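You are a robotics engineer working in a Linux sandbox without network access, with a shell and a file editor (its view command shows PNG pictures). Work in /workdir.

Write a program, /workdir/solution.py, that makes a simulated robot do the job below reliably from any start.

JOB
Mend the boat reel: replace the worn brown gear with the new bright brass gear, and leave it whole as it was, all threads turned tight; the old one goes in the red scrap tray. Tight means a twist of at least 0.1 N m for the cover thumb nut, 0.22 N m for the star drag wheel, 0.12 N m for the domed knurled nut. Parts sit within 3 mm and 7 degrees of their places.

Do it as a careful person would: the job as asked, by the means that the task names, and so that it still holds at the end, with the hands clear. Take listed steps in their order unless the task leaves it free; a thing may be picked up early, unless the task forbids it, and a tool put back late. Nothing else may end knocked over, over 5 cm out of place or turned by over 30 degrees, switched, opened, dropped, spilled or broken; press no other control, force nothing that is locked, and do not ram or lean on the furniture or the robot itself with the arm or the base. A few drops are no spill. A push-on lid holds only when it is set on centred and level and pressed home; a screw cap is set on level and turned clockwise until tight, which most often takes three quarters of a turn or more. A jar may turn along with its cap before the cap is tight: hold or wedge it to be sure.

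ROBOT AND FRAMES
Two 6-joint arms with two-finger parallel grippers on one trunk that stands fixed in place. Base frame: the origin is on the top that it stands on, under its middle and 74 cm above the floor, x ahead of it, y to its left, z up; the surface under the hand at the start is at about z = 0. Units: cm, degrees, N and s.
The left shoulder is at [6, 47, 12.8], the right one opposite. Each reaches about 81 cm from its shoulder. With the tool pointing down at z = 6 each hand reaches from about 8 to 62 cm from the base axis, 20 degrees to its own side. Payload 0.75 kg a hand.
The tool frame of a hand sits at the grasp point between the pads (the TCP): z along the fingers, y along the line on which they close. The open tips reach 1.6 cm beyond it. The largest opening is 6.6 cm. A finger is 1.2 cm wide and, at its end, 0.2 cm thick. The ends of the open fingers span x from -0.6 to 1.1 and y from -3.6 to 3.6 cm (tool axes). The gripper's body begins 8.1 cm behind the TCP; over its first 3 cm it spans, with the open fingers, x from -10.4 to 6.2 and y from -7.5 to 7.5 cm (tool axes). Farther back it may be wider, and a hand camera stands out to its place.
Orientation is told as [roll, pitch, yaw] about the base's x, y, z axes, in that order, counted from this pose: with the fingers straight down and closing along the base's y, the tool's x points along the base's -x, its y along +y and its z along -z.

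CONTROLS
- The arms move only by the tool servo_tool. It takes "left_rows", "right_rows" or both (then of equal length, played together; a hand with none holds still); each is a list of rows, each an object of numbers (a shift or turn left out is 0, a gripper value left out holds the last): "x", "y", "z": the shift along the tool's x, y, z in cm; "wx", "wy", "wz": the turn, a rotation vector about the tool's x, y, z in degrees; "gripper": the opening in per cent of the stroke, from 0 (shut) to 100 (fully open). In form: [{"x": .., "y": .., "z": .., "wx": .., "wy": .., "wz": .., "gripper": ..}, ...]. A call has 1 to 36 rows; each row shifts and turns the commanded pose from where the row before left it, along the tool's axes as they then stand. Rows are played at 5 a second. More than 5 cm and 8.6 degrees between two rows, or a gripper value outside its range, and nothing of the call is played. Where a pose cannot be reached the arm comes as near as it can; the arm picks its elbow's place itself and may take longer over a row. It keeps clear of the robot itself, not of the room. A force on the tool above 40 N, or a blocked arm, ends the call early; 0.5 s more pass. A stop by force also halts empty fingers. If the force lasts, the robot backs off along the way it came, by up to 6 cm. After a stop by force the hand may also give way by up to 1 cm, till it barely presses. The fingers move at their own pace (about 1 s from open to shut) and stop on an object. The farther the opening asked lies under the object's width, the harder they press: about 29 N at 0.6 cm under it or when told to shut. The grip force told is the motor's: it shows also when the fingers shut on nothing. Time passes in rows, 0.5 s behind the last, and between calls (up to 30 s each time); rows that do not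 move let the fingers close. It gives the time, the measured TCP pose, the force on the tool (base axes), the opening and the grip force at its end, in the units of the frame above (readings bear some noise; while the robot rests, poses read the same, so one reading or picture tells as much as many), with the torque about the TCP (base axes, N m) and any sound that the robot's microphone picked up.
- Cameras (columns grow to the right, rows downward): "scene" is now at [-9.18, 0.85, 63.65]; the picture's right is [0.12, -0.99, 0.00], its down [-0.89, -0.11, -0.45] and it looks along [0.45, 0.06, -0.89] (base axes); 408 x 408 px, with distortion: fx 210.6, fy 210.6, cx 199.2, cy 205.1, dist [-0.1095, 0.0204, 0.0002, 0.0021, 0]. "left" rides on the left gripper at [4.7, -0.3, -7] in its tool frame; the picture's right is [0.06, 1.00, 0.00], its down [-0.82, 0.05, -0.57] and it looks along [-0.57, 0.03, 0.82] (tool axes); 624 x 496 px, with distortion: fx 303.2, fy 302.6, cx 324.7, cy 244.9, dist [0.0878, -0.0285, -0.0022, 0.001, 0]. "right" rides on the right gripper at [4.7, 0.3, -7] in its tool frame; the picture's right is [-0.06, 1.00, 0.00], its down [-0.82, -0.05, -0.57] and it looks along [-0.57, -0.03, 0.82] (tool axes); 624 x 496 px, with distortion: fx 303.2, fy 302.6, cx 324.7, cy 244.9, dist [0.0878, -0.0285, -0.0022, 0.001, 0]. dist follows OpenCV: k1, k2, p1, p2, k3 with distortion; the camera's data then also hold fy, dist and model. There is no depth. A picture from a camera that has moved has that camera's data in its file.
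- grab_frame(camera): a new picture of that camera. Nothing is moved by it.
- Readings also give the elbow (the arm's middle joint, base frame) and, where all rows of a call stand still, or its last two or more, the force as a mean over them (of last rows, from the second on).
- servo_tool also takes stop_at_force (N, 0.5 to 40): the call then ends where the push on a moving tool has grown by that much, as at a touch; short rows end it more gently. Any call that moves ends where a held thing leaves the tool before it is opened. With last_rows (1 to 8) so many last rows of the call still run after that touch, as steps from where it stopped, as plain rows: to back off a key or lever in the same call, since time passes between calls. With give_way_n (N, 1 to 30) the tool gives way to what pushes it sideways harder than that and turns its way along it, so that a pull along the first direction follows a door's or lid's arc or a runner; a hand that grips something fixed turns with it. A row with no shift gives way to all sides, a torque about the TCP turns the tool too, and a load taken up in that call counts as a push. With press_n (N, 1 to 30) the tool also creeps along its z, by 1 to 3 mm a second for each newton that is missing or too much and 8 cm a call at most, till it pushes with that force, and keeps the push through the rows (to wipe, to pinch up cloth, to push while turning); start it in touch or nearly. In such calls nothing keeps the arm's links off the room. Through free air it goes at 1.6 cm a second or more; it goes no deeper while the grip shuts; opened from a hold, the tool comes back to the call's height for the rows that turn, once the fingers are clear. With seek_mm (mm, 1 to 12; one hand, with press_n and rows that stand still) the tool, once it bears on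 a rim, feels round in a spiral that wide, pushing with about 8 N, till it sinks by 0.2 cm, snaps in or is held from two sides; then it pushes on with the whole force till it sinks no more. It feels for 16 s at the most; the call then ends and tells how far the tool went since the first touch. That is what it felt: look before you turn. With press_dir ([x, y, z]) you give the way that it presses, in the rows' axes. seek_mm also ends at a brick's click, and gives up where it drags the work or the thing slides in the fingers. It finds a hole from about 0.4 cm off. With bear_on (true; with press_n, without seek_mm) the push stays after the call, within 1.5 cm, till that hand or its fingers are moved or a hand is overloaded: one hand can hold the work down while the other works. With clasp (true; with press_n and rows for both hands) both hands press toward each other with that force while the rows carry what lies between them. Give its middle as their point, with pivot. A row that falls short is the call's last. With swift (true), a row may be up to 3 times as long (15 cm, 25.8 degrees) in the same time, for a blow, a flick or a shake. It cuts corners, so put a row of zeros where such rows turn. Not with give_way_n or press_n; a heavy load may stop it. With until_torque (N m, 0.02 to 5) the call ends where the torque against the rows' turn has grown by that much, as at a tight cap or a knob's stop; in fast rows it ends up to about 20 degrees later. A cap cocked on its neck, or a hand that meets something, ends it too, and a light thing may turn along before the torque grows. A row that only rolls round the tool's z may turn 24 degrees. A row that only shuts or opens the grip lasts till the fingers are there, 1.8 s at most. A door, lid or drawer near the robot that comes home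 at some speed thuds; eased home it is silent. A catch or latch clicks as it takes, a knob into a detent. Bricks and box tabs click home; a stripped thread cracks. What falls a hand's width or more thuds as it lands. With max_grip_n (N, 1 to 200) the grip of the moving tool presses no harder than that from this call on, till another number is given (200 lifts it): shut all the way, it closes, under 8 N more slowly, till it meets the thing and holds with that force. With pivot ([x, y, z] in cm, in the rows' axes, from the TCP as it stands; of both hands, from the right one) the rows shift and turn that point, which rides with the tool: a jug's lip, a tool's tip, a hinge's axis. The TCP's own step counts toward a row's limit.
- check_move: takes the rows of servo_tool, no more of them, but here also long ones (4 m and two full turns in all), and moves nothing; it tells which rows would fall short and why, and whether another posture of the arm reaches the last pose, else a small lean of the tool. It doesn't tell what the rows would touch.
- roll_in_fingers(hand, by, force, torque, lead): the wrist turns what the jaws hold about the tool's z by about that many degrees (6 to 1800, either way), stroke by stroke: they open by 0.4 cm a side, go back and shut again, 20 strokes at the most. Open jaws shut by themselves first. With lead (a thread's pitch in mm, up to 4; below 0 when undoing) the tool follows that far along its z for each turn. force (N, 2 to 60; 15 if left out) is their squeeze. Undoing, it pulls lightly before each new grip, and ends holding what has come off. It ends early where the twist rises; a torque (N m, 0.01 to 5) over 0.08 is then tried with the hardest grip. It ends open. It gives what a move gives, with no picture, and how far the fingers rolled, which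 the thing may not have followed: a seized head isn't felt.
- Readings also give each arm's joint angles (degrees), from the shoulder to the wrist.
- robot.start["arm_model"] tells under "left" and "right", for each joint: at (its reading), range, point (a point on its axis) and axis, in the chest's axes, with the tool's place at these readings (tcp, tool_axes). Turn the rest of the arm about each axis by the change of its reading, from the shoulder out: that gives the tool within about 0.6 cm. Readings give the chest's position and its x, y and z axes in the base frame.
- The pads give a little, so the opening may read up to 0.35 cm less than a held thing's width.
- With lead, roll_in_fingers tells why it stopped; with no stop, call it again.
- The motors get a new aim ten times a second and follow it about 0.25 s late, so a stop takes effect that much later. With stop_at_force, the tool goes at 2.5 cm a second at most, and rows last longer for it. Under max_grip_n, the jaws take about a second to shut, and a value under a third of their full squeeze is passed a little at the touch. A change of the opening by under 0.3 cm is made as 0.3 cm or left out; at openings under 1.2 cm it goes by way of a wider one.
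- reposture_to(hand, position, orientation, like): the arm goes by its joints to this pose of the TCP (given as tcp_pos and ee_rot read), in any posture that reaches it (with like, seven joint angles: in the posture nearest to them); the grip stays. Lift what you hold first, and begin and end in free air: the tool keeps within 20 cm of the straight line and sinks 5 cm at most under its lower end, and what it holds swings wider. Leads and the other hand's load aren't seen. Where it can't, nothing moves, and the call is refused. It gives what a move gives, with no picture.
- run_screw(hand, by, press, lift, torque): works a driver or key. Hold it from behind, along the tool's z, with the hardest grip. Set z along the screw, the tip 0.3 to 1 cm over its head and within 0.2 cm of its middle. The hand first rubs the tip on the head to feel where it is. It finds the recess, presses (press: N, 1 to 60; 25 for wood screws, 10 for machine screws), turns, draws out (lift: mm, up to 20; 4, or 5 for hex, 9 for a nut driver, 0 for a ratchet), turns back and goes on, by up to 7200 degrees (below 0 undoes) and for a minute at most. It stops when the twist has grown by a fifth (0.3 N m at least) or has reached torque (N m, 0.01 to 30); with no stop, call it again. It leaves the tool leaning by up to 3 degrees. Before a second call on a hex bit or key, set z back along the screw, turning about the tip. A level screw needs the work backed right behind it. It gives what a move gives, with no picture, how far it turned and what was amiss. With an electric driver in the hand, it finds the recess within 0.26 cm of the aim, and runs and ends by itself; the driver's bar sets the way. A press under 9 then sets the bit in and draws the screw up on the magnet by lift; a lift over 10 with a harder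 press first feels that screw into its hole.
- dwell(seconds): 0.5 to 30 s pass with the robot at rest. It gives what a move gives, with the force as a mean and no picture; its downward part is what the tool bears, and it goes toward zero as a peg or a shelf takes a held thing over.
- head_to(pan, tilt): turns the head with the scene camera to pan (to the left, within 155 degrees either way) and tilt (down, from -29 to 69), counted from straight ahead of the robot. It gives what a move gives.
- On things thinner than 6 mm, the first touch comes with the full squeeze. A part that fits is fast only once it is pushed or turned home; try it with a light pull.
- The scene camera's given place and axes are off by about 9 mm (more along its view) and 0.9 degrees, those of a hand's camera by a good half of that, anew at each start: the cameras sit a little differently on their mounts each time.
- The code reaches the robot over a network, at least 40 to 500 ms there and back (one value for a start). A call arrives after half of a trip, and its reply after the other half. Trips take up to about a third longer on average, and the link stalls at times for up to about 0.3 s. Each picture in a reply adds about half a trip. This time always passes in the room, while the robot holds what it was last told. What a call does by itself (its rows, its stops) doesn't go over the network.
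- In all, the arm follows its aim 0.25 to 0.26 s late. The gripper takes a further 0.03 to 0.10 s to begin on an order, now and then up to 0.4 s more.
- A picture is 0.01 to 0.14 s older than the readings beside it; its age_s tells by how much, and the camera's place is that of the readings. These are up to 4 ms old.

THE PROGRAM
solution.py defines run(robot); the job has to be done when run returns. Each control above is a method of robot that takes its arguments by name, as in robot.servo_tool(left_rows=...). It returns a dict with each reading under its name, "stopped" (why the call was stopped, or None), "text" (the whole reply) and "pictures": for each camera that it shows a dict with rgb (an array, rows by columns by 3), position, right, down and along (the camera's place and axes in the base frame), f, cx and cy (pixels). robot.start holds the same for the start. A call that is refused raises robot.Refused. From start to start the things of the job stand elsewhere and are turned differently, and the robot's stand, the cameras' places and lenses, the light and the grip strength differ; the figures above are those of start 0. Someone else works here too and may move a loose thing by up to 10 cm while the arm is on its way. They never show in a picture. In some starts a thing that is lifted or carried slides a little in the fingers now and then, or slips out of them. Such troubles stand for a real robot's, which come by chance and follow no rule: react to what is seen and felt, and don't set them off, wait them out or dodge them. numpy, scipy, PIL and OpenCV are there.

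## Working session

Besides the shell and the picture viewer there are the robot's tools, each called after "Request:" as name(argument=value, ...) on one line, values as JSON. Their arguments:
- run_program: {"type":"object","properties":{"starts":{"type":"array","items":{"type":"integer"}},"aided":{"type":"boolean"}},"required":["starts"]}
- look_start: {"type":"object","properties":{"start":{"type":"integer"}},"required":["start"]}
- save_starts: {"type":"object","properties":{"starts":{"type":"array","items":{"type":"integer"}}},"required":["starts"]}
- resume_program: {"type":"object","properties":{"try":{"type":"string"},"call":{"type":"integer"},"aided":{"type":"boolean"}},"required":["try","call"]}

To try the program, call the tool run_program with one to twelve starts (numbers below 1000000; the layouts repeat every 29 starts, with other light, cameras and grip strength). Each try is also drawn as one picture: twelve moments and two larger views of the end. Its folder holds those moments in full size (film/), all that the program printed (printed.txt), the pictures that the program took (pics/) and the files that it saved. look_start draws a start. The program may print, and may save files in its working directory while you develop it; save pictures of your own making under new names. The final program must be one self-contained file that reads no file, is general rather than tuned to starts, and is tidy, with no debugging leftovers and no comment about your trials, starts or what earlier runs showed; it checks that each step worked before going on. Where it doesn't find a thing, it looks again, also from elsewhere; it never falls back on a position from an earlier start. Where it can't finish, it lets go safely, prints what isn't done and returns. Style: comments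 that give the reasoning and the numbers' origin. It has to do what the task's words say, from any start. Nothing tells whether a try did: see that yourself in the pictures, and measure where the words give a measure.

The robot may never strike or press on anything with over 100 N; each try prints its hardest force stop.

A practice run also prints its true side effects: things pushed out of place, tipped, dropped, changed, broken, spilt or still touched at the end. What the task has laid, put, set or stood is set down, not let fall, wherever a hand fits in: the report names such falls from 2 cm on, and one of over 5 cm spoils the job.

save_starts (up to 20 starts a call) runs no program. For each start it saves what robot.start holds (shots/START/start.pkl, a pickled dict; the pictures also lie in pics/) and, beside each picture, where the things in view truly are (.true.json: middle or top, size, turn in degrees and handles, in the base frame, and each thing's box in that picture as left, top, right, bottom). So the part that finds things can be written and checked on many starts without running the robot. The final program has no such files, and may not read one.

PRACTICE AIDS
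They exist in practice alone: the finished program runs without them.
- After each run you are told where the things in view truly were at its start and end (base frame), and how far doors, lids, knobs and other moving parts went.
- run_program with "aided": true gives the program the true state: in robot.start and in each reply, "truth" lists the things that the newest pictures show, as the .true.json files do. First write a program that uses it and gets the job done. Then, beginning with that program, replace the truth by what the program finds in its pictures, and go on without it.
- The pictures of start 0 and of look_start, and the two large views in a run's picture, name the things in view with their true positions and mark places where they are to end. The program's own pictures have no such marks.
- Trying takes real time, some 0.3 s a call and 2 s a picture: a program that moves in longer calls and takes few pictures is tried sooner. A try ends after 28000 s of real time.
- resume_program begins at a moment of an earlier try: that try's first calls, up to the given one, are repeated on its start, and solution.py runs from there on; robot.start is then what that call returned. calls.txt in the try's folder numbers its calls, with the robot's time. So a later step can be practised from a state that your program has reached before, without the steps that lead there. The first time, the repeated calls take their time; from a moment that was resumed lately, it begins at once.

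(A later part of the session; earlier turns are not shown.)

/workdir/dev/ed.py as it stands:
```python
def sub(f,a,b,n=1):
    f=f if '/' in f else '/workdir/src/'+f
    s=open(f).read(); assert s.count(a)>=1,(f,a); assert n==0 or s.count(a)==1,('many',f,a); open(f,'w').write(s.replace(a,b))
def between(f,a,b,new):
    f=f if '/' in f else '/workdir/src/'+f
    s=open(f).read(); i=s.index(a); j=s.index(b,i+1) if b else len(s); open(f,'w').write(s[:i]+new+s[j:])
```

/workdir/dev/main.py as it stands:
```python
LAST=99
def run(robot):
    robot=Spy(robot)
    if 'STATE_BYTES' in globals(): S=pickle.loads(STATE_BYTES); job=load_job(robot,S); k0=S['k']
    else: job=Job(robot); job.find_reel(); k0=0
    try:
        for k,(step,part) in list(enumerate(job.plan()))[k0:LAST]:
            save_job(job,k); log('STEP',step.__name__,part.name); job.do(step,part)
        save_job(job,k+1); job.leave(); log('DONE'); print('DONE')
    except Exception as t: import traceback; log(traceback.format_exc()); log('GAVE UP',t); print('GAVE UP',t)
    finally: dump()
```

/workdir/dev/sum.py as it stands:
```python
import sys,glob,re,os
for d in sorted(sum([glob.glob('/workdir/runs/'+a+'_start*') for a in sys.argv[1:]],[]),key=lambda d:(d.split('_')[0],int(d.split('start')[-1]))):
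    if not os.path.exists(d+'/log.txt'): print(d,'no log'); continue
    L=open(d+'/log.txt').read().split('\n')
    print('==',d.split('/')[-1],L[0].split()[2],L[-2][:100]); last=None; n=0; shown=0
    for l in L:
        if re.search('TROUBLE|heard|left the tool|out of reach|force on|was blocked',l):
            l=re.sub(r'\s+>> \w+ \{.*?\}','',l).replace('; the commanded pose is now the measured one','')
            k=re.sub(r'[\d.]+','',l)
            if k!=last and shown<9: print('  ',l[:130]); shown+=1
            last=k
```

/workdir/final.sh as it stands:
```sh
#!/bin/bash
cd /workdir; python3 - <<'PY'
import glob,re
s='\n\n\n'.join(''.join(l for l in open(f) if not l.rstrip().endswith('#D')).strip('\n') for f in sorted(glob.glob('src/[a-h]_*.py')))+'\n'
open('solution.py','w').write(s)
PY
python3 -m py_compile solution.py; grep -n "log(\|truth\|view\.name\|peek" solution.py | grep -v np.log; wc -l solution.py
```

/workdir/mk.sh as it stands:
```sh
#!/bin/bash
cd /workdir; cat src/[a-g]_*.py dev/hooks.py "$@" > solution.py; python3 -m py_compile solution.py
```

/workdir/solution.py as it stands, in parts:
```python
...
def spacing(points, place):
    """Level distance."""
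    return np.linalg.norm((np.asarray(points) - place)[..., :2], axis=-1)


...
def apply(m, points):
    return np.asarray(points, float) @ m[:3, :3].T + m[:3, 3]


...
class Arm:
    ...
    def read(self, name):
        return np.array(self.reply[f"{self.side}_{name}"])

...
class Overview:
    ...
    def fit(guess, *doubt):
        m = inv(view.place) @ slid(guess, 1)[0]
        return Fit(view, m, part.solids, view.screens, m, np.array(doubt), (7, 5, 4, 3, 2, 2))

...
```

Request:
resume_program(try="035_start28", call=858, aided=true)

```text
start 28: the program ran to its end; ended at 1820 s after 458 calls; force stops 0; side effects: none; picture: runs/048_start28/film.png
truly, at the start (base frame, cm): bright brass gear middle [36.0, -3.1, 0.8], turned -42.0 degrees; gear case cover middle [22.0, 1.0, 9.9], turned -90.0 degrees; twin knob handle middle [22.0, -0.3, 15.6], turned -90.0 degrees; cover thumb nut middle [24.1, 3.8, 11.3], turned -90.0 degrees; cover thumb nut middle [19.9, 3.8, 11.3], turned -90.0 degrees; star drag wheel middle [22.0, -0.5, 13.2], turned -90.0 degrees; domed knurled nut middle [22.0, -0.3, 15.3], turned -90.0 degrees; red scrap tray top [21.3, 18.0, 0.4], turned -90.0 degrees; yellow parts board middle [26.2, -21.0, 0.9], turned -90.0 degrees; red scrap tray middle [21.3, 18.0, 1.1], turned -90.0 degrees; leaflet middle [56.1, -8.4, 13.3], turned -88.0 degrees; surf reel spool middle [30.8, 38.8, 3.0], turned -90.0 degrees; clutch hood middle [20.3, 38.5, 1.7], turned -90.0 degrees
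truly, at the end (base frame, cm): bright brass gear middle [36.0, -3.1, 0.8], turned -42.0 degrees; gear case cover middle [8.5, 29.1, 1.5], turned -64.0 degrees; white spacer sleeve middle [0.1, 28.8, 0.9], turned -93.0 degrees; twin knob handle middle [1.9, 16.8, 1.7], turned -97.0 degrees; cover thumb nut middle [17.3, 26.4, 1.0], turned 29.0 degrees; cover thumb nut middle [10.2, 11.0, 0.7], turned -168.0 degrees; star drag wheel middle [7.3, 18.3, 0.5], turned 161.0 degrees; domed knurled nut middle [26.5, 29.0, 0.8], turned -91.0 degrees; worn brown gear middle [18.4, 18.1, 1.2], turned -124.0 degrees; red scrap tray top [21.3, 18.8, 0.4], turned -90.0 degrees; surf reel spool middle [30.8, 38.8, 3.0], turned -90.0 degrees; surf reel rotor middle [30.6, 50.5, 3.7], turned -90.0 degrees; clutch hood middle [20.3, 38.5, 1.7], turned -90.0 degrees; white parts board middle [27.2, 45.0, 0.8], turned -90.0 degrees; roller clutch middle [19.8, 46.2, 1.6], turned -90.0 degrees; pinion bearing middle [19.8, 52.8, 1.6], turned -90.0 degrees
```

```bash
cd /workdir && grep -v "easiest\|inhand\|blocked" runs/048_start28/log.txt | cut -c1-118 | awk 'NR>12' | head -90
```

```text
[916] spot domed nut [-1.5 26.5  0. ] 1.5
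[934] laid domed nut [  -0.73   26.48    1.05  116.89   -6.01 -111.35]
[935] onbench p0935 domed nut 0.64 [-1.46 26.5   1.01] lean 91 TRUE [-1.1, 26.4, 1.1] y101 t90
[939] onbench p0939 domed nut 0.42 [-1.46 26.4   1.02] lean 89 TRUE [-1.1, 26.4, 1.1] y101 t90
[942] onbench p0942 domed nut 0.57 [-1.43 26.33  1.12] lean 88 TRUE [-1.1, 26.4, 1.1] y101 t90
[954] picked domed nut 1.94 [-0.04 -0.    0.07 -0.17 -1.14 -0.32] skew -44
[955] spot domed nut [26.5 29.5  0. ] 1.9
[974] laid domed nut [26.34 29.4   0.35 -1.18  1.08 79.18]
[975] onbench p0975 domed nut 0.57 [26.27 29.32  0.76] lean 0 TRUE [26.8, 29.6, 0.8] y-98 t0
[979] onbench p0979 domed nut 0.53 [26.26 29.46  0.77] lean 0 TRUE [26.8, 29.6, 0.8] y-98 t0
[982] onbench p0982 domed nut 0.57 [26.26 29.46  0.74] lean 0 TRUE [26.8, 29.6, 0.8] y-98 t0
[992] picked domed nut 1.98 [-0.07  0.05 -0.04 -1.37 -1.08 -0.07] skew -1
[993] spot domed nut [26. 29.  0.] 1.3
[1006] laid domed nut [25.91 28.93 -0.   -0.28 -0.25  3.12]
[1007] onbench p1007 domed nut 0.58 [25.93 28.96  0.74] lean 0 TRUE [26.5, 29.0, 0.8] y-91 t0
[1007] STEP far thumb nut
[1010] search far thumb nut p1010 [(0.48, array([17.28, 25.55,  1.41]), 90)] TRUE [17.3, 26.4, 1.0] y29 t90 [-2.2, 21.
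[1013] search far thumb nut p1013 [(0.48, array([17.28, 25.55,  1.41]), 90)] TRUE [17.3, 26.4, 1.0] y29 t90 [-2.2, 21.
[1016] search far thumb nut p1016 [(0.55, array([17.26, 25.53,  1.41]), 90)] TRUE [17.3, 26.4, 1.0] y29 t90 [-2.2, 21.
[1019] search far thumb nut scene [(0.64, array([ 8.64, 28.39,  0.41]), 0)] TRUE [17.3, 26.4, 1.0] y29 t90 [-2.2, 21.2
[1023] onbench p1023 far thumb nut 0.25 [ 8.94 27.61  1.  ] lean 90 TRUE [17.3, 26.4, 1.0] y29 t90 [-2.2, 21.2, 0.7] y
[1023] TROUBLE the far thumb nut is not where it was
[1028] search far thumb nut p1028 [(0.58, array([-2.54, 21.34,  0.41]), 0)] TRUE [17.3, 26.4, 1.0] y29 t90 [-2.2, 21.2
[1031] search far thumb nut p1031 [(0.6, array([16.45, 26.89,  1.41]), 90)] TRUE [17.3, 26.4, 1.0] y29 t90 [-2.2, 21.2
[1034] search far thumb nut p1034 [(0.6, array([16.45, 26.89,  1.41]), 90)] TRUE [17.3, 26.4, 1.0] y29 t90 [-2.2, 21.2
[1037] search far thumb nut scene [(0.62, array([12.25, 22.81,  1.41]), 90)] TRUE [17.3, 26.4, 1.0] y29 t90 [-2.2, 21.
[1041] onbench p1041 far thumb nut 0.3 [13.64 22.69  1.01] lean 90 TRUE [17.3, 26.4, 1.0] y29 t90 [-2.2, 21.2, 0.7] y9
[1041] TROUBLE the far thumb nut is not where it was
[1046] search far thumb nut p1046 [(0.6, array([16.45, 26.89,  1.41]), 90)] TRUE [17.3, 26.4, 1.0] y29 t90 [-2.2, 21.2
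[1049] search far thumb nut p1049 [(0.69, array([17.03, 25.34,  1.41]), 90)] TRUE [17.3, 26.4, 1.0] y29 t90 [-2.2, 21.
[1053] onbench p1053 far thumb nut 0.45 [16.9  26.09  1.02] lean 90 TRUE [17.3, 26.4, 1.0] y29 t90 [-2.2, 21.2, 0.7] y
[1056] onbench p1056 far thumb nut 0.36 [16.86 26.08  1.02] lean 92 TRUE [17.3, 26.4, 1.0] y29 t90 [-2.2, 21.2, 0.7] y
[1056] TROUBLE the far thumb nut is not where it was
[1061] search far thumb nut p1061 [(0.59, array([-2.44, 21.35,  0.41]), 0)] TRUE [17.3, 26.4, 1.0] y29 t90 [-2.2, 21.2
[1064] search far thumb nut p1064 [(0.59, array([-2.44, 21.35,  0.41]), 0)] TRUE [17.3, 26.4, 1.0] y29 t90 [-2.2, 21.2
[1067] search far thumb nut p1067 [(0.59, array([-2.44, 21.35,  0.41]), 0)] TRUE [17.3, 26.4, 1.0] y29 t90 [-2.2, 21.2
[1070] search far thumb nut scene [(0.59, array([-2.44, 21.35,  0.41]), 0)] TRUE [17.3, 26.4, 1.0] y29 t90 [-2.2, 21.2
[1072] search far thumb nut scene [(0.6, array([-2.99, 20.84,  0.41]), 0)] TRUE [17.3, 26.4, 1.0] y29 t90 [-2.2, 21.2,
[1074] search far thumb nut scene [(0.69, array([-2.99, 21.47,  0.41]), 0)] TRUE [17.3, 26.4, 1.0] y29 t90 [-2.2, 21.2
[1078] onbench p1078 far thumb nut 0.65 [-2.63 21.19  0.66] lean 0 TRUE [17.3, 26.4, 1.0] y29 t90 [-2.2, 21.2, 0.7] y9
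[1081] onbench p1081 far thumb nut 0.68 [-2.67 21.21  0.66] lean 0 TRUE [17.3, 26.4, 1.0] y29 t90 [-2.2, 21.2, 0.7] y9
[1091] picked far thumb nut 1.86 [ 0.02 -0.01  0.01 -1.74 -0.4   0.24] skew 0
[1092] spot far thumb nut [ 9.5 11.   0. ] 1.2647593789163696
[1106] laid far thumb nut [ 9.63 10.95 -0.03 -1.32  1.07 95.65]
[1107] onbench p1107 far thumb nut 0.67 [ 9.67 10.98  0.66] lean 0 TRUE [17.3, 26.4, 1.0] y29 t90 [10.2, 11.0, 0.7] y-
[1107] STEP spacer sleeve
[1110] search spacer sleeve p1110 [(0.73, array([15.32, -2.49,  1.3 ]), 90)] TRUE [13.8, 22.4, 0.9] y149 t90
[1114] onbench p1114 spacer sleeve 0.68 [16.43  1.12  2.1 ] lean 90 TRUE [13.8, 22.4, 0.9] y149 t90
[1117] onbench p1117 spacer sleeve 0.09 [17.73  0.41  2.1 ] lean 90 TRUE [13.8, 22.4, 0.9] y149 t90
[1117] TROUBLE the spacer sleeve is not where it was
[1122] onpin p1122 spacer sleeve 0.32 [-0.    0.   -0.12 -0.04 -0.28 -0.19] TRUE [13.8, 22.4, 0.9] y149 t90
[1122] search spacer sleeve p1122 [(0.69, array([13.9 , 23.38,  1.3 ]), 90)] TRUE [13.8, 22.4, 0.9] y149 t90
[1126] onbench p1126 spacer sleeve 0.59 [13.31 22.37  0.89] lean 90 TRUE [13.8, 22.4, 0.9] y149 t90
[1129] onbench p1129 spacer sleeve 0.68 [13.32 22.33  0.9 ] lean 90 TRUE [13.8, 22.4, 0.9] y149 t90
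[1139] picked spacer sleeve 1.63 [-0.02 -0.1   0.03 -0.01  0.14  0.37] skew -60
[1140] spot spacer sleeve [-0.5 28.5  0. ] 2.1953500747680663
[1159] laid spacer sleeve [   0.83   28.57    0.88 -126.67    5.31  124.99]
[1160] onbench p1160 spacer sleeve 0.69 [-0.31 28.83  0.83] lean 90 TRUE [0.1, 28.8, 0.9] y-93 t90
[1164] onbench p1164 spacer sleeve 0.68 [-0.22 28.76  0.87] lean 90 TRUE [0.1, 28.8, 0.9] y-93 t90
[1167] onbench p1167 spacer sleeve 0.39 [-0.25 28.75  0.83] lean 90 TRUE [0.1, 28.8, 0.9] y-93 t90
[1167] TROUBLE the spacer sleeve is not where it was
[1172] search spacer sleeve p1172 [(0.81, array([-1.41, 28.76,  1.3 ]), 90)] TRUE [0.1, 28.8, 0.9] y-93 t90
[1176] onbench p1176 spacer sleeve 0.77 [-0.25 28.77  0.88] lean 90 TRUE [0.1, 28.8, 0.9] y-93 t90
[1179] onbench p1179 spacer sleeve 0.39 [-0.29 28.76  0.84] lean 90 TRUE [0.1, 28.8, 0.9] y-93 t90
[1179] TROUBLE the spacer sleeve is not where it was
[1184] search spacer sleeve p1184 [(0.82, array([-1.42, 28.79,  1.3 ]), 90)] TRUE [0.1, 28.8, 0.9] y-93 t90
[1188] onbench p1188 spacer sleeve 0.67 [-0.24 28.76  0.87] lean 90 TRUE [0.1, 28.8, 0.9] y-93 t90
[1191] onbench p1191 spacer sleeve 0.39 [-0.27 28.76  0.82] lean 90 TRUE [0.1, 28.8, 0.9] y-93 t90
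[1191] TROUBLE the spacer sleeve is not where it was
[1196] search spacer sleeve p1196 [(0.59, array([ 8.86, 28.83,  1.3 ]), 90)] TRUE [0.1, 28.8, 0.9] y-93 t90
[1199] search spacer sleeve p1199 [(0.59, array([ 8.86, 28.83,  1.3 ]), 90)] TRUE [0.1, 28.8, 0.9] y-93 t90
[1202] search spacer sleeve p1202 [(0.59, array([ 8.86, 28.83,  1.3 ]), 90)] TRUE [0.1, 28.8, 0.9] y-93 t90
[1205] search spacer sleeve scene [(0.63, array([ 8.35, 28.02,  0.41]), 0)] TRUE [0.1, 28.8, 0.9] y-93 t90
[1209] onbench p1209 spacer sleeve 0.22 [ 8.4  27.17  0.9 ] lean 90 TRUE [0.1, 28.8, 0.9] y-93 t90
[1209] TROUBLE the spacer sleeve is not where it was
[1214] search spacer sleeve p1214 [(0.72, array([17.28, 33.84,  1.3 ]), 90)] TRUE [0.1, 28.8, 0.9] y-93 t90
[1218] onbench p1218 spacer sleeve 0.58 [18.27 35.45  1.6 ] lean 106 TRUE [0.1, 28.8, 0.9] y-93 t90
[1221] onbench p1221 spacer sleeve 0.62 [17.57 34.98  1.61] lean 78 TRUE [0.1, 28.8, 0.9] y-93 t90
[1224] onbench p1224 spacer sleeve 0.58 [17.53 35.1   1.08] lean 81 TRUE [0.1, 28.8, 0.9] y-93 t90
[1227] onbench p1227 spacer sleeve 0.58 [19.71 35.08  1.01] lean 83 TRUE [0.1, 28.8, 0.9] y-93 t90
[1236] TROUBLE the fingers do not get down round the spacer sleeve
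[1241] search spacer sleeve p1241 [(0.82, array([-1.44, 28.6 ,  1.3 ]), 90)] TRUE [0.1, 28.8, 0.9] y-93 t90
[1244] search spacer sleeve p1244 [(0.82, array([-1.44, 28.6 ,  1.3 ]), 90)] TRUE [0.1, 28.8, 0.9] y-93 t90
[1247] search spacer sleeve p1247 [(0.82, array([-1.44, 28.6 ,  1.3 ]), 90)] TRUE [0.1, 28.8, 0.9] y-93 t90
[1250] search spacer sleeve scene [(0.82, array([-1.44, 28.6 ,  1.3 ]), 90)] TRUE [0.1, 28.8, 0.9] y-93 t90
[1252] search spacer sleeve scene [(0.82, array([-1.44, 28.6 ,  1.3 ]), 90)] TRUE [0.1, 28.8, 0.9] y-93 t90
[1254] search spacer sleeve scene [(0.82, array([-1.44, 28.6 ,  1.3 ]), 90)] TRUE [0.1, 28.8, 0.9] y-93 t90
[1256] search spacer sleeve p1256 [(0.6, array([17.25, 27.16,  1.3 ]), 90)] TRUE [0.1, 28.8, 0.9] y-93 t90
[1258] search spacer sleeve p1258 [(0.66, array([15.31,  2.59,  1.3 ]), 90)] TRUE [0.1, 28.8, 0.9] y-93 t90
[1268] cam right 0.9958246346555324 [  5.45   0.62  -7.73 -27.05 -29.04  90.47]
```

```bash
cd /workdir && cat > /tmp/e9.py <<'EOF'
exec(open('/workdir/dev/ed.py').read())
between('g_job.py',"        unmoved = spacing(","            return False",'''        # A clear view gives 0.5 to 0.8. A faint outline will do only just where the part was expected.
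        moved = spacing(apply(found, part.middle), apply(part.pose, part.middle)) > 0.6
        if fit.evidence < (0.4 if moved else 0.32 if part.tumbled else 0.2):
''')
EOF
python3 /tmp/e9.py; ./final.sh; cp solution.py backup/final_049.py; rm -rf backup/src_049; cp -r src backup/src_049; ./mk.sh dev/main.py; df -h /workdir | tail -1
```

```text
1799 solution.py
/dev/vda        252G  4.4G   77G   6% /
```

Request:
run_program(starts=[300,290,293,296,297,299,302,303,314,317], aided=true)

```text
start 300: the program ran to its end; ended at 1784 s after 1114 calls; force stops 0; side effects: none; picture: runs/049_start300/film.png
truly, at the start (base frame, cm): bright brass gear middle [1.4, -16.2, 1.2], turned 116.0 degrees; gear case cover middle [22.0, 1.0, 9.9], turned -90.0 degrees; twin knob handle middle [22.0, -0.3, 15.6], turned -90.0 degrees; cover thumb nut middle [24.1, 3.8, 11.3], turned -90.0 degrees; cover thumb nut middle [19.9, 3.8, 11.3], turned -90.0 degrees; star drag wheel middle [22.0, -0.5, 13.2], turned -90.0 degrees; domed knurled nut middle [22.0, -0.3, 15.3], turned -90.0 degrees; red scrap tray top [21.3, 18.0, 0.4], turned -90.0 degrees; leaflet middle [48.6, -9.5, 13.3], turned -106.0 degrees; red scrap tray middle [21.3, 18.0, 1.1], turned -90.0 degrees; yellow parts board middle [15.3, -21.5, 0.9], turned -73.0 degrees; surf reel spool middle [30.8, 38.8, 3.0], turned -90.0 degrees; clutch hood middle [20.3, 38.5, 1.7], turned -90.0 degrees
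truly, at the end (base frame, cm): gear case cover middle [21.9, 1.0, 9.9], turned -90.0 degrees; twin knob handle middle [22.0, -0.3, 15.6], turned -90.0 degrees; cover thumb nut middle [24.1, 3.8, 11.3], turned 128.0 degrees; cover thumb nut middle [19.9, 3.8, 11.3], turned 170.0 degrees; star drag wheel middle [22.0, -0.5, 13.2], turned -101.0 degrees; domed knurled nut middle [22.0, -0.3, 15.3], turned 110.0 degrees; worn brown gear middle [21.0, 17.9, 1.2], turned -66.0 degrees; red scrap tray top [21.3, 17.9, 0.4], turned -90.0 degrees; surf reel spool middle [30.8, 38.8, 3.0], turned -90.0 degrees; clutch hood middle [20.3, 38.5, 1.7], turned -90.0 degrees; surf reel rotor middle [30.6, 50.5, 3.7], turned -90.0 degrees; white parts board middle [27.2, 45.0, 0.8], turned -90.0 degrees; roller clutch middle [19.8, 46.2, 1.6], turned -90.0 degrees; pinion bearing middle [19.8, 52.8, 1.6], turned -90.0 degrees; red scrap tray middle [21.3, 17.9, 1.1], turned -90.0 degrees; yellow parts board middle [15.3, -21.5, 0.9], turned -73.0 degrees
DONE

start 290: the program ran to its end; ended at 1601 s after 1172 calls; force stops 0; side effects: none; picture: runs/049_start290/film.png
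truly, at the start (base frame, cm): bright brass gear middle [15.8, -12.1, 1.6], turned -44.0 degrees; gear case cover middle [22.0, 1.0, 9.9], turned -90.0 degrees; twin knob handle middle [22.0, -0.3, 15.6], turned -90.0 degrees; cover thumb nut middle [24.1, 3.8, 11.3], turned -90.0 degrees; cover thumb nut middle [19.9, 3.8, 11.3], turned -90.0 degrees; star drag wheel middle [22.0, -0.5, 13.2], turned -90.0 degrees; domed knurled nut middle [22.0, -0.3, 15.3], turned -90.0 degrees; red scrap tray top [21.3, 18.0, 0.4], turned -90.0 degrees; leaflet middle [46.6, 9.9, 13.3], turned -79.0 degrees; red scrap tray middle [21.3, 18.0, 1.1], turned -90.0 degrees; yellow parts board middle [12.9, -20.7, 0.9], turned -94.0 degrees; surf reel spool middle [30.8, 38.8, 3.0], turned -90.0 degrees; clutch hood middle [20.3, 38.5, 1.7], turned -90.0 degrees; white parts board middle [27.2, 45.0, 0.8], turned -90.0 degrees
truly, at the end (base frame, cm): gear case cover middle [22.1, 0.9, 9.9], turned -90.0 degrees; twin knob handle middle [22.0, -0.3, 15.6], turned -91.0 degrees; cover thumb nut middle [24.1, 3.8, 11.3], turned -63.0 degrees; cover thumb nut middle [19.9, 3.8, 11.3], turned 131.0 degrees; star drag wheel middle [22.1, -0.1, 13.2], turned 59.0 degrees; domed knurled nut middle [22.0, -0.3, 15.3], turned 59.0 degrees; worn brown gear middle [20.6, 17.7, 1.2], turned -108.0 degrees; red scrap tray top [21.3, 18.0, 0.4], turned -90.0 degrees; surf reel spool middle [30.8, 38.8, 3.0], turned -90.0 degrees; clutch hood middle [20.3, 38.5, 1.7], turned -90.0 degrees; surf reel rotor middle [30.6, 50.5, 3.7], turned -90.0 degrees; white parts board middle [27.2, 45.0, 0.8], turned -90.0 degrees; roller clutch middle [19.8, 46.2, 1.6], turned -90.0 degrees; pinion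 bearing middle [19.8, 52.8, 1.6], turned -90.0 degrees; red scrap tray middle [21.3, 18.0, 1.1], turned -90.0 degrees; yellow parts board middle [12.9, -20.7, 0.9], turned -94.0 degrees
DONE

start 293: the program ran to its end; ended at 1897 s after 355 calls; force stops 0; side effects: none; picture: runs/049_start293/film.png
truly, at the start (base frame, cm): bright brass gear middle [20.4, -16.9, 1.6], turned -31.0 degrees; gear case cover middle [22.0, 1.0, 9.9], turned -90.0 degrees; twin knob handle middle [22.0, -0.3, 15.6], turned -90.0 degrees; cover thumb nut middle [24.1, 3.8, 11.3], turned -90.0 degrees; cover thumb nut middle [19.9, 3.8, 11.3], turned -90.0 degrees; star drag wheel middle [22.0, -0.5, 13.2], turned -90.0 degrees; domed knurled nut middle [22.0, -0.3, 15.3], turned -90.0 degrees; red scrap tray top [21.3, 18.0, 0.4], turned -90.0 degrees; yellow parts board middle [22.9, -22.3, 0.9], turned -91.0 degrees; red scrap tray middle [21.3, 18.0, 1.1], turned -90.0 degrees; leaflet middle [53.4, 1.3, 13.3], turned -92.0 degrees; surf reel spool middle [30.8, 38.8, 3.0], turned -90.0 degrees; clutch hood middle [20.3, 38.5, 1.7], turned -90.0 degrees; white parts board middle [27.2, 45.0, 0.8], turned -90.0 degrees; roller clutch middle [19.8, 46.2, 1.6], turned -90.0 degrees
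truly, at the end (base frame, cm): bright brass gear middle [20.4, -16.9, 1.6], turned -31.0 degrees; gear case cover middle [22.0, 1.0, 9.9], turned -90.0 degrees; twin knob handle middle [-0.3, 10.3, 1.0], turned -50.0 degrees; cover thumb nut middle [24.1, 3.8, 11.3], turned -90.0 degrees; cover thumb nut middle [19.9, 3.8, 11.3], turned -90.0 degrees; star drag wheel middle [22.0, -0.5, 13.2], turned -90.0 degrees; domed knurled nut middle [11.9, 14.0, 0.8], turned -49.0 degrees; red scrap tray top [21.3, 18.0, 0.4], turned -90.0 degrees; yellow parts board middle [22.9, -22.3, 0.9], turned -91.0 degrees; red scrap tray middle [21.3, 18.0, 1.1], turned -90.0 degrees
GAVE UP the left arm was stopped on its way (out of reach)

start 296: the program ran to its end; ended at 1920 s after 1160 calls; force stops 0; side effects: none; picture: runs/049_start296/film.png
truly, at the start (base frame, cm): bright brass gear middle [23.6, -15.7, 1.6], turned -163.0 degrees; gear case cover middle [22.0, 1.0, 9.9], turned -90.0 degrees; twin knob handle middle [22.0, -0.3, 15.6], turned -90.0 degrees; cover thumb nut middle [24.1, 3.8, 11.3], turned -90.0 degrees; cover thumb nut middle [19.9, 3.8, 11.3], turned -90.0 degrees; star drag wheel middle [22.0, -0.5, 13.2], turned -90.0 degrees; domed knurled nut middle [22.0, -0.3, 15.3], turned -90.0 degrees; red scrap tray top [21.3, 18.0, 0.4], turned -90.0 degrees; red scrap tray middle [21.3, 18.0, 1.1], turned -90.0 degrees; yellow parts board middle [27.2, -22.4, 0.9], turned -109.0 degrees; leaflet middle [54.6, 3.8, 13.3], turned -86.0 degrees; surf reel spool middle [30.8, 38.8, 3.0], turned -90.0 degrees; clutch hood middle [20.3, 38.5, 1.7], turned -90.0 degrees
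truly, at the end (base frame, cm): gear case cover middle [22.0, 1.0, 9.9], turned -90.0 degrees; twin knob handle middle [22.0, -0.3, 15.6], turned -90.0 degrees; cover thumb nut middle [24.1, 3.8, 11.3], turned 94.0 degrees; cover thumb nut middle [19.9, 3.8, 11.3], turned 134.0 degrees; star drag wheel middle [22.1, -0.1, 13.2], turned 59.0 degrees; domed knurled nut middle [22.0, -0.3, 15.3], turned 94.0 degrees; worn brown gear middle [21.1, 18.3, 1.2], turned -81.0 degrees; red scrap tray top [21.3, 18.0, 0.4], turned -90.0 degrees; surf reel spool middle [30.8, 38.8, 3.0], turned -90.0 degrees; surf reel rotor middle [30.6, 50.5, 3.7], turned -90.0 degrees; clutch hood middle [20.3, 38.5, 1.7], turned -90.0 degrees; white parts board middle [27.2, 45.0, 0.8], turned -90.0 degrees; roller clutch middle [19.8, 46.2, 1.6], turned -90.0 degrees; pinion bearing middle [19.8, 52.8, 1.6], turned -90.0 degrees; yellow parts board middle [27.2, -22.4, 0.9], turned -109.0 degrees; red scrap tray middle [21.3, 18.0, 1.1], turned -90.0 degrees
DONE

start 297: the program ran to its end; ended at 1704 s after 1117 calls; force stops 0; side effects: none; picture: runs/049_start297/film.png
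truly, at the start (base frame, cm): bright brass gear middle [13.7, -17.4, 1.2], turned -92.0 degrees; gear case cover middle [22.0, 1.0, 9.9], turned -90.0 degrees; twin knob handle middle [22.0, -0.3, 15.6], turned -90.0 degrees; cover thumb nut middle [24.1, 3.8, 11.3], turned -90.0 degrees; cover thumb nut middle [19.9, 3.8, 11.3], turned -90.0 degrees; star drag wheel middle [22.0, -0.5, 13.2], turned -90.0 degrees; domed knurled nut middle [22.0, -0.3, 15.3], turned -90.0 degrees; red scrap tray top [21.3, 18.0, 0.4], turned -90.0 degrees; yellow parts board middle [25.1, -19.9, 0.9], turned -94.0 degrees; leaflet middle [49.7, -3.6, 13.3], turned -96.0 degrees; red scrap tray middle [21.3, 18.0, 1.1], turned -90.0 degrees; surf reel spool middle [30.8, 38.8, 3.0], turned -90.0 degrees; clutch hood middle [20.3, 38.5, 1.7], turned -90.0 degrees
truly, at the end (base frame, cm): gear case cover middle [22.0, 1.0, 9.9], turned -90.0 degrees; white spacer sleeve middle [22.0, -0.3, 11.5], turned -156.0 degrees; twin knob handle middle [22.0, -0.3, 15.6], turned 90.0 degrees; cover thumb nut middle [24.1, 3.8, 11.3], turned 61.0 degrees; cover thumb nut middle [19.9, 3.8, 11.3], turned 152.0 degrees; star drag wheel middle [22.1, -0.1, 13.2], turned 58.0 degrees; domed knurled nut middle [22.0, -0.3, 15.3], turned 88.0 degrees; worn brown gear middle [21.2, 18.1, 1.2], turned -108.0 degrees; red scrap tray top [21.3, 18.0, 0.4], turned -90.0 degrees; surf reel spool middle [30.8, 38.8, 3.0], turned -90.0 degrees; clutch hood middle [20.3, 38.5, 1.7], turned -90.0 degrees; surf reel rotor middle [30.6, 50.5, 3.7], turned -90.0 degrees; roller clutch middle [19.8, 46.2, 1.6], turned -90.0 degrees; white parts board middle [27.2, 45.0, 0.8], turned -90.0 degrees; pinion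 bearing middle [19.8, 52.8, 1.6], turned -90.0 degrees; yellow parts board middle [25.1, -19.9, 0.9], turned -94.0 degrees
DONE

start 299: the program ran to its end; ended at 1801 s after 1191 calls; force stops 0; side effects: none; picture: runs/049_start299/film.png
truly, at the start (base frame, cm): bright brass gear middle [15.8, -15.5, 1.6], turned 121.0 degrees; gear case cover middle [27.0, 6.0, 9.9], turned -90.0 degrees; white spacer sleeve middle [27.0, 4.7, 11.5], turned -90.0 degrees; twin knob handle middle [27.0, 4.7, 15.6], turned -90.0 degrees; cover thumb nut middle [29.1, 8.8, 11.3], turned -90.0 degrees; cover thumb nut middle [24.9, 8.8, 11.3], turned -90.0 degrees; star drag wheel middle [27.0, 4.5, 13.2], turned -90.0 degrees; domed knurled nut middle [27.0, 4.7, 15.3], turned -90.0 degrees; red scrap tray top [26.3, 23.0, 0.4], turned -90.0 degrees; red scrap tray middle [26.3, 23.0, 1.1], turned -90.0 degrees; leaflet middle [53.1, -11.9, 13.3], turned -109.0 degrees; yellow parts board middle [20.4, -20.1, 0.9], turned -64.0 degrees; clutch hood middle [25.3, 43.5, 1.7], turned -90.0 degrees; surf reel spool middle [35.8, 43.8, 3.0], turned -90.0 degrees; roller clutch middle [24.8, 51.2, 1.6], turned -90.0 degrees; white parts board middle [32.2, 50.0, 0.8], turned -90.0 degrees
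truly, at the end (base frame, cm): gear case cover middle [27.0, 6.0, 9.9], turned -90.0 degrees; white spacer sleeve middle [27.0, 4.7, 11.5], turned -105.0 degrees; twin knob handle middle [27.0, 4.7, 15.6], turned -94.0 degrees; cover thumb nut middle [29.1, 8.8, 11.3], turned 44.0 degrees; cover thumb nut middle [24.9, 8.8, 11.3], turned 31.0 degrees; star drag wheel middle [26.9, 4.9, 13.2], turned 130.0 degrees; domed knurled nut middle [27.0, 4.7, 15.3], turned 107.0 degrees; worn brown gear middle [26.3, 22.8, 1.2], turned -78.0 degrees; red scrap tray top [26.3, 23.0, 0.4], turned -90.0 degrees; surf reel spool middle [35.8, 43.8, 3.0], turned -90.0 degrees; clutch hood middle [25.3, 43.5, 1.7], turned -90.0 degrees; roller clutch middle [24.8, 51.2, 1.6], turned -90.0 degrees; white parts board middle [32.2, 50.0, 0.8], turned -90.0 degrees; surf reel rotor middle [35.6, 55.5, 3.7], turned -90.0 degrees; pinion bearing middle [24.8, 57.8, 1.6], turned -90.0 degrees; red scrap tray middle [26.3, 23.0, 1.1], turned -90.0 degrees
DONE

start 302: the program ran to its end; ended at 1801 s after 1281 calls; force stops 0; side effects: none; picture: runs/049_start302/film.png
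truly, at the start (base frame, cm): bright brass gear middle [14.4, 10.1, 0.8], turned 64.0 degrees; gear case cover middle [27.0, -4.0, 9.9], turned -90.0 degrees; white spacer sleeve middle [27.0, -5.3, 11.5], turned -90.0 degrees; twin knob handle middle [27.0, -5.3, 15.6], turned -90.0 degrees; cover thumb nut middle [29.1, -1.2, 11.3], turned -90.0 degrees; cover thumb nut middle [24.9, -1.2, 11.3], turned -90.0 degrees; star drag wheel middle [27.0, -5.5, 13.2], turned -90.0 degrees; domed knurled nut middle [27.0, -5.3, 15.3], turned -90.0 degrees; red scrap tray top [26.3, 13.0, 0.4], turned -90.0 degrees; red scrap tray middle [26.3, 13.0, 1.1], turned -90.0 degrees; yellow parts board middle [31.2, -26.0, 0.9], turned -90.0 degrees; clutch hood middle [25.3, 33.5, 1.7], turned -90.0 degrees; surf reel spool middle [35.8, 33.8, 3.0], turned -90.0 degrees; roller clutch middle [24.8, 41.2, 1.6], turned -90.0 degrees; white parts board middle [32.2, 40.0, 0.8], turned -90.0 degrees; leaflet middle [63.3, -8.6, 13.3], turned -91.0 degrees
truly, at the end (base frame, cm): gear case cover middle [27.0, -4.1, 9.9], turned -90.0 degrees; twin knob handle middle [27.0, -5.3, 15.6], turned -91.0 degrees; cover thumb nut middle [29.1, -1.2, 11.3], turned 85.0 degrees; cover thumb nut middle [24.9, -1.2, 11.3], turned 55.0 degrees; star drag wheel middle [26.8, -5.4, 13.2], turned -156.0 degrees; domed knurled nut middle [27.0, -5.3, 15.3], turned 101.0 degrees; worn brown gear middle [26.3, 13.6, 1.2], turned -35.0 degrees; red scrap tray top [26.4, 13.7, 0.4], turned -90.0 degrees; surf reel spool middle [35.8, 33.8, 3.0], turned -90.0 degrees; surf reel rotor middle [35.6, 45.5, 3.7], turned -90.0 degrees; roller clutch middle [24.8, 41.2, 1.6], turned -90.0 degrees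; clutch hood middle [25.3, 33.5, 1.7], turned -90.0 degrees; pinion bearing middle [24.8, 47.8, 1.6], turned -90.0 degrees; white parts board middle [32.2, 40.0, 0.8], turned -90.0 degrees; yellow parts board middle [31.2, -26.0, 0.9], turned -90.0 degrees; red scrap tray middle [26.4, 13.7, 1.1], turned -90.0 degrees
DONE

start 303: the program ran to its end; ended at 2130 s after 1166 calls; force stops 0; side effects: none; picture: runs/049_start303/film.png
truly, at the start (base frame, cm): bright brass gear middle [11.2, -15.6, 0.8], turned 178.0 degrees; gear case cover middle [22.0, 1.0, 9.9], turned -90.0 degrees; twin knob handle middle [22.0, -0.3, 15.6], turned -90.0 degrees; cover thumb nut middle [24.1, 3.8, 11.3], turned -90.0 degrees; cover thumb nut middle [19.9, 3.8, 11.3], turned -90.0 degrees; star drag wheel middle [22.0, -0.5, 13.2], turned -90.0 degrees; domed knurled nut middle [22.0, -0.3, 15.3], turned -90.0 degrees; red scrap tray top [21.3, 18.0, 0.4], turned -90.0 degrees; red scrap tray middle [21.3, 18.0, 1.1], turned -90.0 degrees; yellow parts board middle [26.2, -21.0, 0.9], turned -90.0 degrees; surf reel spool middle [30.8, 38.8, 3.0], turned -90.0 degrees; leaflet middle [54.5, -7.5, 13.3], turned -85.0 degrees; clutch hood middle [20.3, 38.5, 1.7], turned -90.0 degrees; white parts board middle [27.2, 45.0, 0.8], turned -90.0 degrees; roller clutch middle [19.8, 46.2, 1.6], turned -90.0 degrees; surf reel rotor middle [30.6, 50.5, 3.7], turned -90.0 degrees
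truly, at the end (base frame, cm): gear case cover middle [22.0, 0.9, 9.9], turned -90.0 degrees; twin knob handle middle [22.0, -0.3, 15.6], turned -91.0 degrees; cover thumb nut middle [24.1, 3.8, 11.3], turned 0.0 degrees; cover thumb nut middle [19.9, 3.8, 11.3], turned -62.0 degrees; star drag wheel middle [22.2, -0.1, 13.2], turned 45.0 degrees; domed knurled nut middle [22.0, -0.3, 15.3], turned 82.0 degrees; worn brown gear middle [21.3, 18.5, 1.2], turned -97.0 degrees; red scrap tray top [21.3, 18.0, 0.4], turned -90.0 degrees; surf reel spool middle [30.8, 38.8, 3.0], turned -90.0 degrees; surf reel rotor middle [30.6, 50.5, 3.7], turned -90.0 degrees; clutch hood middle [20.3, 38.5, 1.7], turned -90.0 degrees; white parts board middle [27.2, 45.0, 0.8], turned -90.0 degrees; roller clutch middle [19.8, 46.2, 1.6], turned -90.0 degrees; pinion bearing middle [19.8, 52.8, 1.6], turned -90.0 degrees; yellow parts board middle [26.2, -21.0, 0.9], turned -90.0 degrees; red scrap tray middle [21.3, 18.0, 1.1], turned -90.0 degrees
DONE

start 314: the program ran to its end; ended at 1636 s after 1181 calls; force stops 0; side effects: none; picture: runs/049_start314/film.png
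truly, at the start (base frame, cm): bright brass gear middle [25.4, -21.7, 1.6], turned 88.0 degrees; gear case cover middle [27.0, -4.0, 9.9], turned -90.0 degrees; white spacer sleeve middle [27.0, -5.3, 11.5], turned -90.0 degrees; twin knob handle middle [27.0, -5.3, 15.6], turned -90.0 degrees; cover thumb nut middle [29.1, -1.2, 11.3], turned -90.0 degrees; cover thumb nut middle [24.9, -1.2, 11.3], turned -90.0 degrees; star drag wheel middle [27.0, -5.5, 13.2], turned -90.0 degrees; domed knurled nut middle [27.0, -5.3, 15.3], turned -90.0 degrees; red scrap tray top [26.3, 13.0, 0.4], turned -90.0 degrees; surf reel rotor middle [35.6, 45.5, 3.7], turned -90.0 degrees; pinion bearing middle [24.8, 47.8, 1.6], turned -90.0 degrees; roller clutch middle [24.8, 41.2, 1.6], turned -90.0 degrees; yellow parts board middle [28.2, -26.0, 0.9], turned -90.0 degrees; surf reel spool middle [35.8, 33.8, 3.0], turned -90.0 degrees; white parts board middle [32.2, 40.0, 0.8], turned -90.0 degrees; clutch hood middle [25.3, 33.5, 1.7], turned -90.0 degrees
truly, at the end (base frame, cm): gear case cover middle [27.0, -4.0, 9.9], turned -90.0 degrees; twin knob handle middle [27.0, -5.3, 15.6], turned -91.0 degrees; cover thumb nut middle [24.9, -1.2, 11.3], turned -60.0 degrees; star drag wheel middle [27.1, -5.5, 13.2], turned -53.0 degrees; domed knurled nut middle [27.0, -5.3, 15.3], turned 79.0 degrees; worn brown gear middle [25.7, 12.2, 1.2], turned -81.0 degrees; red scrap tray top [26.3, 13.0, 0.4], turned -90.0 degrees; surf reel spool middle [35.8, 33.8, 3.0], turned -90.0 degrees; surf reel rotor middle [35.6, 45.5, 3.7], turned -90.0 degrees; roller clutch middle [24.8, 41.2, 1.6], turned -90.0 degrees; clutch hood middle [25.3, 33.5, 1.7], turned -90.0 degrees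; white parts board middle [32.2, 40.0, 0.8], turned -90.0 degrees; pinion bearing middle [24.8, 47.8, 1.6], turned -90.0 degrees; yellow parts board middle [28.2, -26.0, 0.9], turned -90.0 degrees; leaflet middle [56.5, -20.4, 13.3], turned -86.0 degrees; red scrap tray middle [26.3, 13.0, 1.1], turned -90.0 degrees
DONE

start 317: the program ran to its end; ended at 1934 s after 1277 calls; force stops 0; side effects: none; picture: runs/049_start317/film.png
truly, at the start (base frame, cm): bright brass gear middle [6.3, -10.9, 0.8], turned -155.0 degrees; gear case cover middle [27.0, -4.0, 9.9], turned -90.0 degrees; twin knob handle middle [27.0, -5.3, 15.6], turned -90.0 degrees; cover thumb nut middle [29.1, -1.2, 11.3], turned -90.0 degrees; cover thumb nut middle [24.9, -1.2, 11.3], turned -90.0 degrees; star drag wheel middle [27.0, -5.5, 13.2], turned -90.0 degrees; domed knurled nut middle [27.0, -5.3, 15.3], turned -90.0 degrees; red scrap tray top [26.3, 13.0, 0.4], turned -90.0 degrees; red scrap tray middle [26.3, 13.0, 1.1], turned -90.0 degrees; yellow parts board middle [31.2, -26.0, 0.9], turned -90.0 degrees; surf reel spool middle [35.8, 33.8, 3.0], turned -90.0 degrees; clutch hood middle [25.3, 33.5, 1.7], turned -90.0 degrees; leaflet middle [61.9, -8.2, 13.3], turned -93.0 degrees; roller clutch middle [24.8, 41.2, 1.6], turned -90.0 degrees; white parts board middle [32.2, 40.0, 0.8], turned -90.0 degrees
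truly, at the end (base frame, cm): gear case cover middle [27.0, -4.1, 9.9], turned -90.0 degrees; twin knob handle middle [27.0, -5.3, 15.6], turned -91.0 degrees; cover thumb nut middle [29.1, -1.2, 11.3], turned 28.0 degrees; cover thumb nut middle [24.9, -1.2, 11.3], turned 62.0 degrees; star drag wheel middle [26.8, -5.4, 13.2], turned -158.0 degrees; domed knurled nut middle [27.0, -5.3, 15.3], turned 74.0 degrees; worn brown gear middle [26.2, 12.7, 1.2], turned -55.0 degrees; red scrap tray top [26.3, 13.0, 0.4], turned -90.0 degrees; surf reel spool middle [35.8, 33.8, 3.0], turned -90.0 degrees; surf reel rotor middle [35.6, 45.5, 3.7], turned -90.0 degrees; roller clutch middle [24.8, 41.2, 1.6], turned -90.0 degrees; clutch hood middle [25.3, 33.5, 1.7], turned -90.0 degrees; white parts board middle [32.2, 40.0, 0.8], turned -90.0 degrees; pinion bearing middle [24.8, 47.8, 1.6], turned -90.0 degrees; yellow parts board middle [31.2, -26.0, 0.9], turned -90.0 degrees; red scrap tray middle [26.3, 13.0, 1.1], turned -90.0 degrees
DONE
```

```bash
cd /workdir; python3 dev/sum.py 049 | cut -c1-150; grep -H caught runs/049*/log.txt | cut -c6-110
```

```text
== 049_start290 left [1172] DONE
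   [995] TROUBLE the fingers did not get hold of the star drag wheel
== 049_start293 left [355] GAVE UP the left arm was stopped on its way (out of reach)
   [123] heard: thud | stopped in row 8 (left hand): the held thing left the tool
   [123] TROUBLE the left arm was stopped on its way (stopped in row 8 (left hand): the held thing left the tool)
   [177] TROUBLE the handle is not where it was
   [342] left hand out of reach, approached as far as the arm can: row 2 (row 2: the arm would meet the robot's body; short by 0.0 cm
   [342] TROUBLE the left arm was stopped on its way (out of reach)
   [344] left hand out of reach, approached as far as the arm can: row 1 (row 1: the arm would meet the robot's body; short by 0.8 cm
   [349] TROUBLE the left arm was stopped on its way (out of reach)
   [351] left hand out of reach, approached as far as the arm can: row 1 (row 1: the arm would meet the robot's body; short by 0.9 cm
   [353] TROUBLE the left arm was stopped on its way (out of reach)
== 049_start296 left [1160] DONE
== 049_start297 left [1117] DONE
   [981] TROUBLE the handle is not where it was
== 049_start299 left [1191] DONE
   [1006] stopped in row 19 (left hand): the held thing left the tool
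   [1008] TROUBLE the fingers did not get hold of the star drag wheel
== 049_start300 left [1114] DONE
== 049_start302 right [1281] DONE
   [1097] TROUBLE the fingers did not get hold of the star drag wheel
== 049_start303 left [1166] DONE
   [597] TROUBLE the cover is not where it was
== 049_start314 right [1181] DONE
== 049_start317 right [1277] DONE
   [1080] TROUBLE the fingers did not get hold of the star drag wheel
049_start296/log.txt:[887] caught spacer sleeve [0.05 0.1  0.6 ] [-5.  13.6 -5.1]
049_start296/log.txt:[1054] caught handle [-0.    0.02  0.94] [-4.5 15.9 -5.5]
049_start299/log.txt:[1082] caught handle [-0.06  0.1   0.53] [-5.8 12.  -5.3]
```

```bash
cd /workdir && ls && wc -l src/*.py && cat final.sh mk.sh && cat src/h_run.py
```

```text
__pycache__
backup
dev
final.sh
m.png
m2.png
mk.sh
pics
runs
shots
solution.py
src
start0
summ.py
  112 src/a_geom.py
  285 src/b_arm.py
  374 src/c_vision.py
  117 src/d_models.py
   61 src/e_eye.py
  171 src/f_bench.py
  685 src/g_job.py
   14 src/h_run.py
 1819 total
#!/bin/bash
cd /workdir; python3 - <<'PY'
import glob,re
s='\n\n\n'.join(''.join(l for l in open(f) if not l.rstrip().endswith('#D')).strip('\n') for f in sorted(glob.glob('src/[a-h]_*.py')))+'\n'
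open('solution.py','w').write(s)
PY
python3 -m py_compile solution.py; grep -n "log(\|truth\|view\.name\|peek" solution.py | grep -v np.log; wc -l solution.py
#!/bin/bash
cd /workdir; cat src/[a-g]_*.py dev/hooks.py "$@" > solution.py; python3 -m py_compile solution.py


def run(robot):
    job = Job(robot)
    steps = job.plan()
    try:
        job.find_reel()
        while steps:
            job.do(*steps[0])
            steps.pop(0)
    except (Trouble, robot.Refused) as trouble:
        print(f"Stopped, because {trouble}.")
        print("Not done:", ", ".join(f"{step.__name__} the {part.name}" for step, part in steps))
    job.leave()
```

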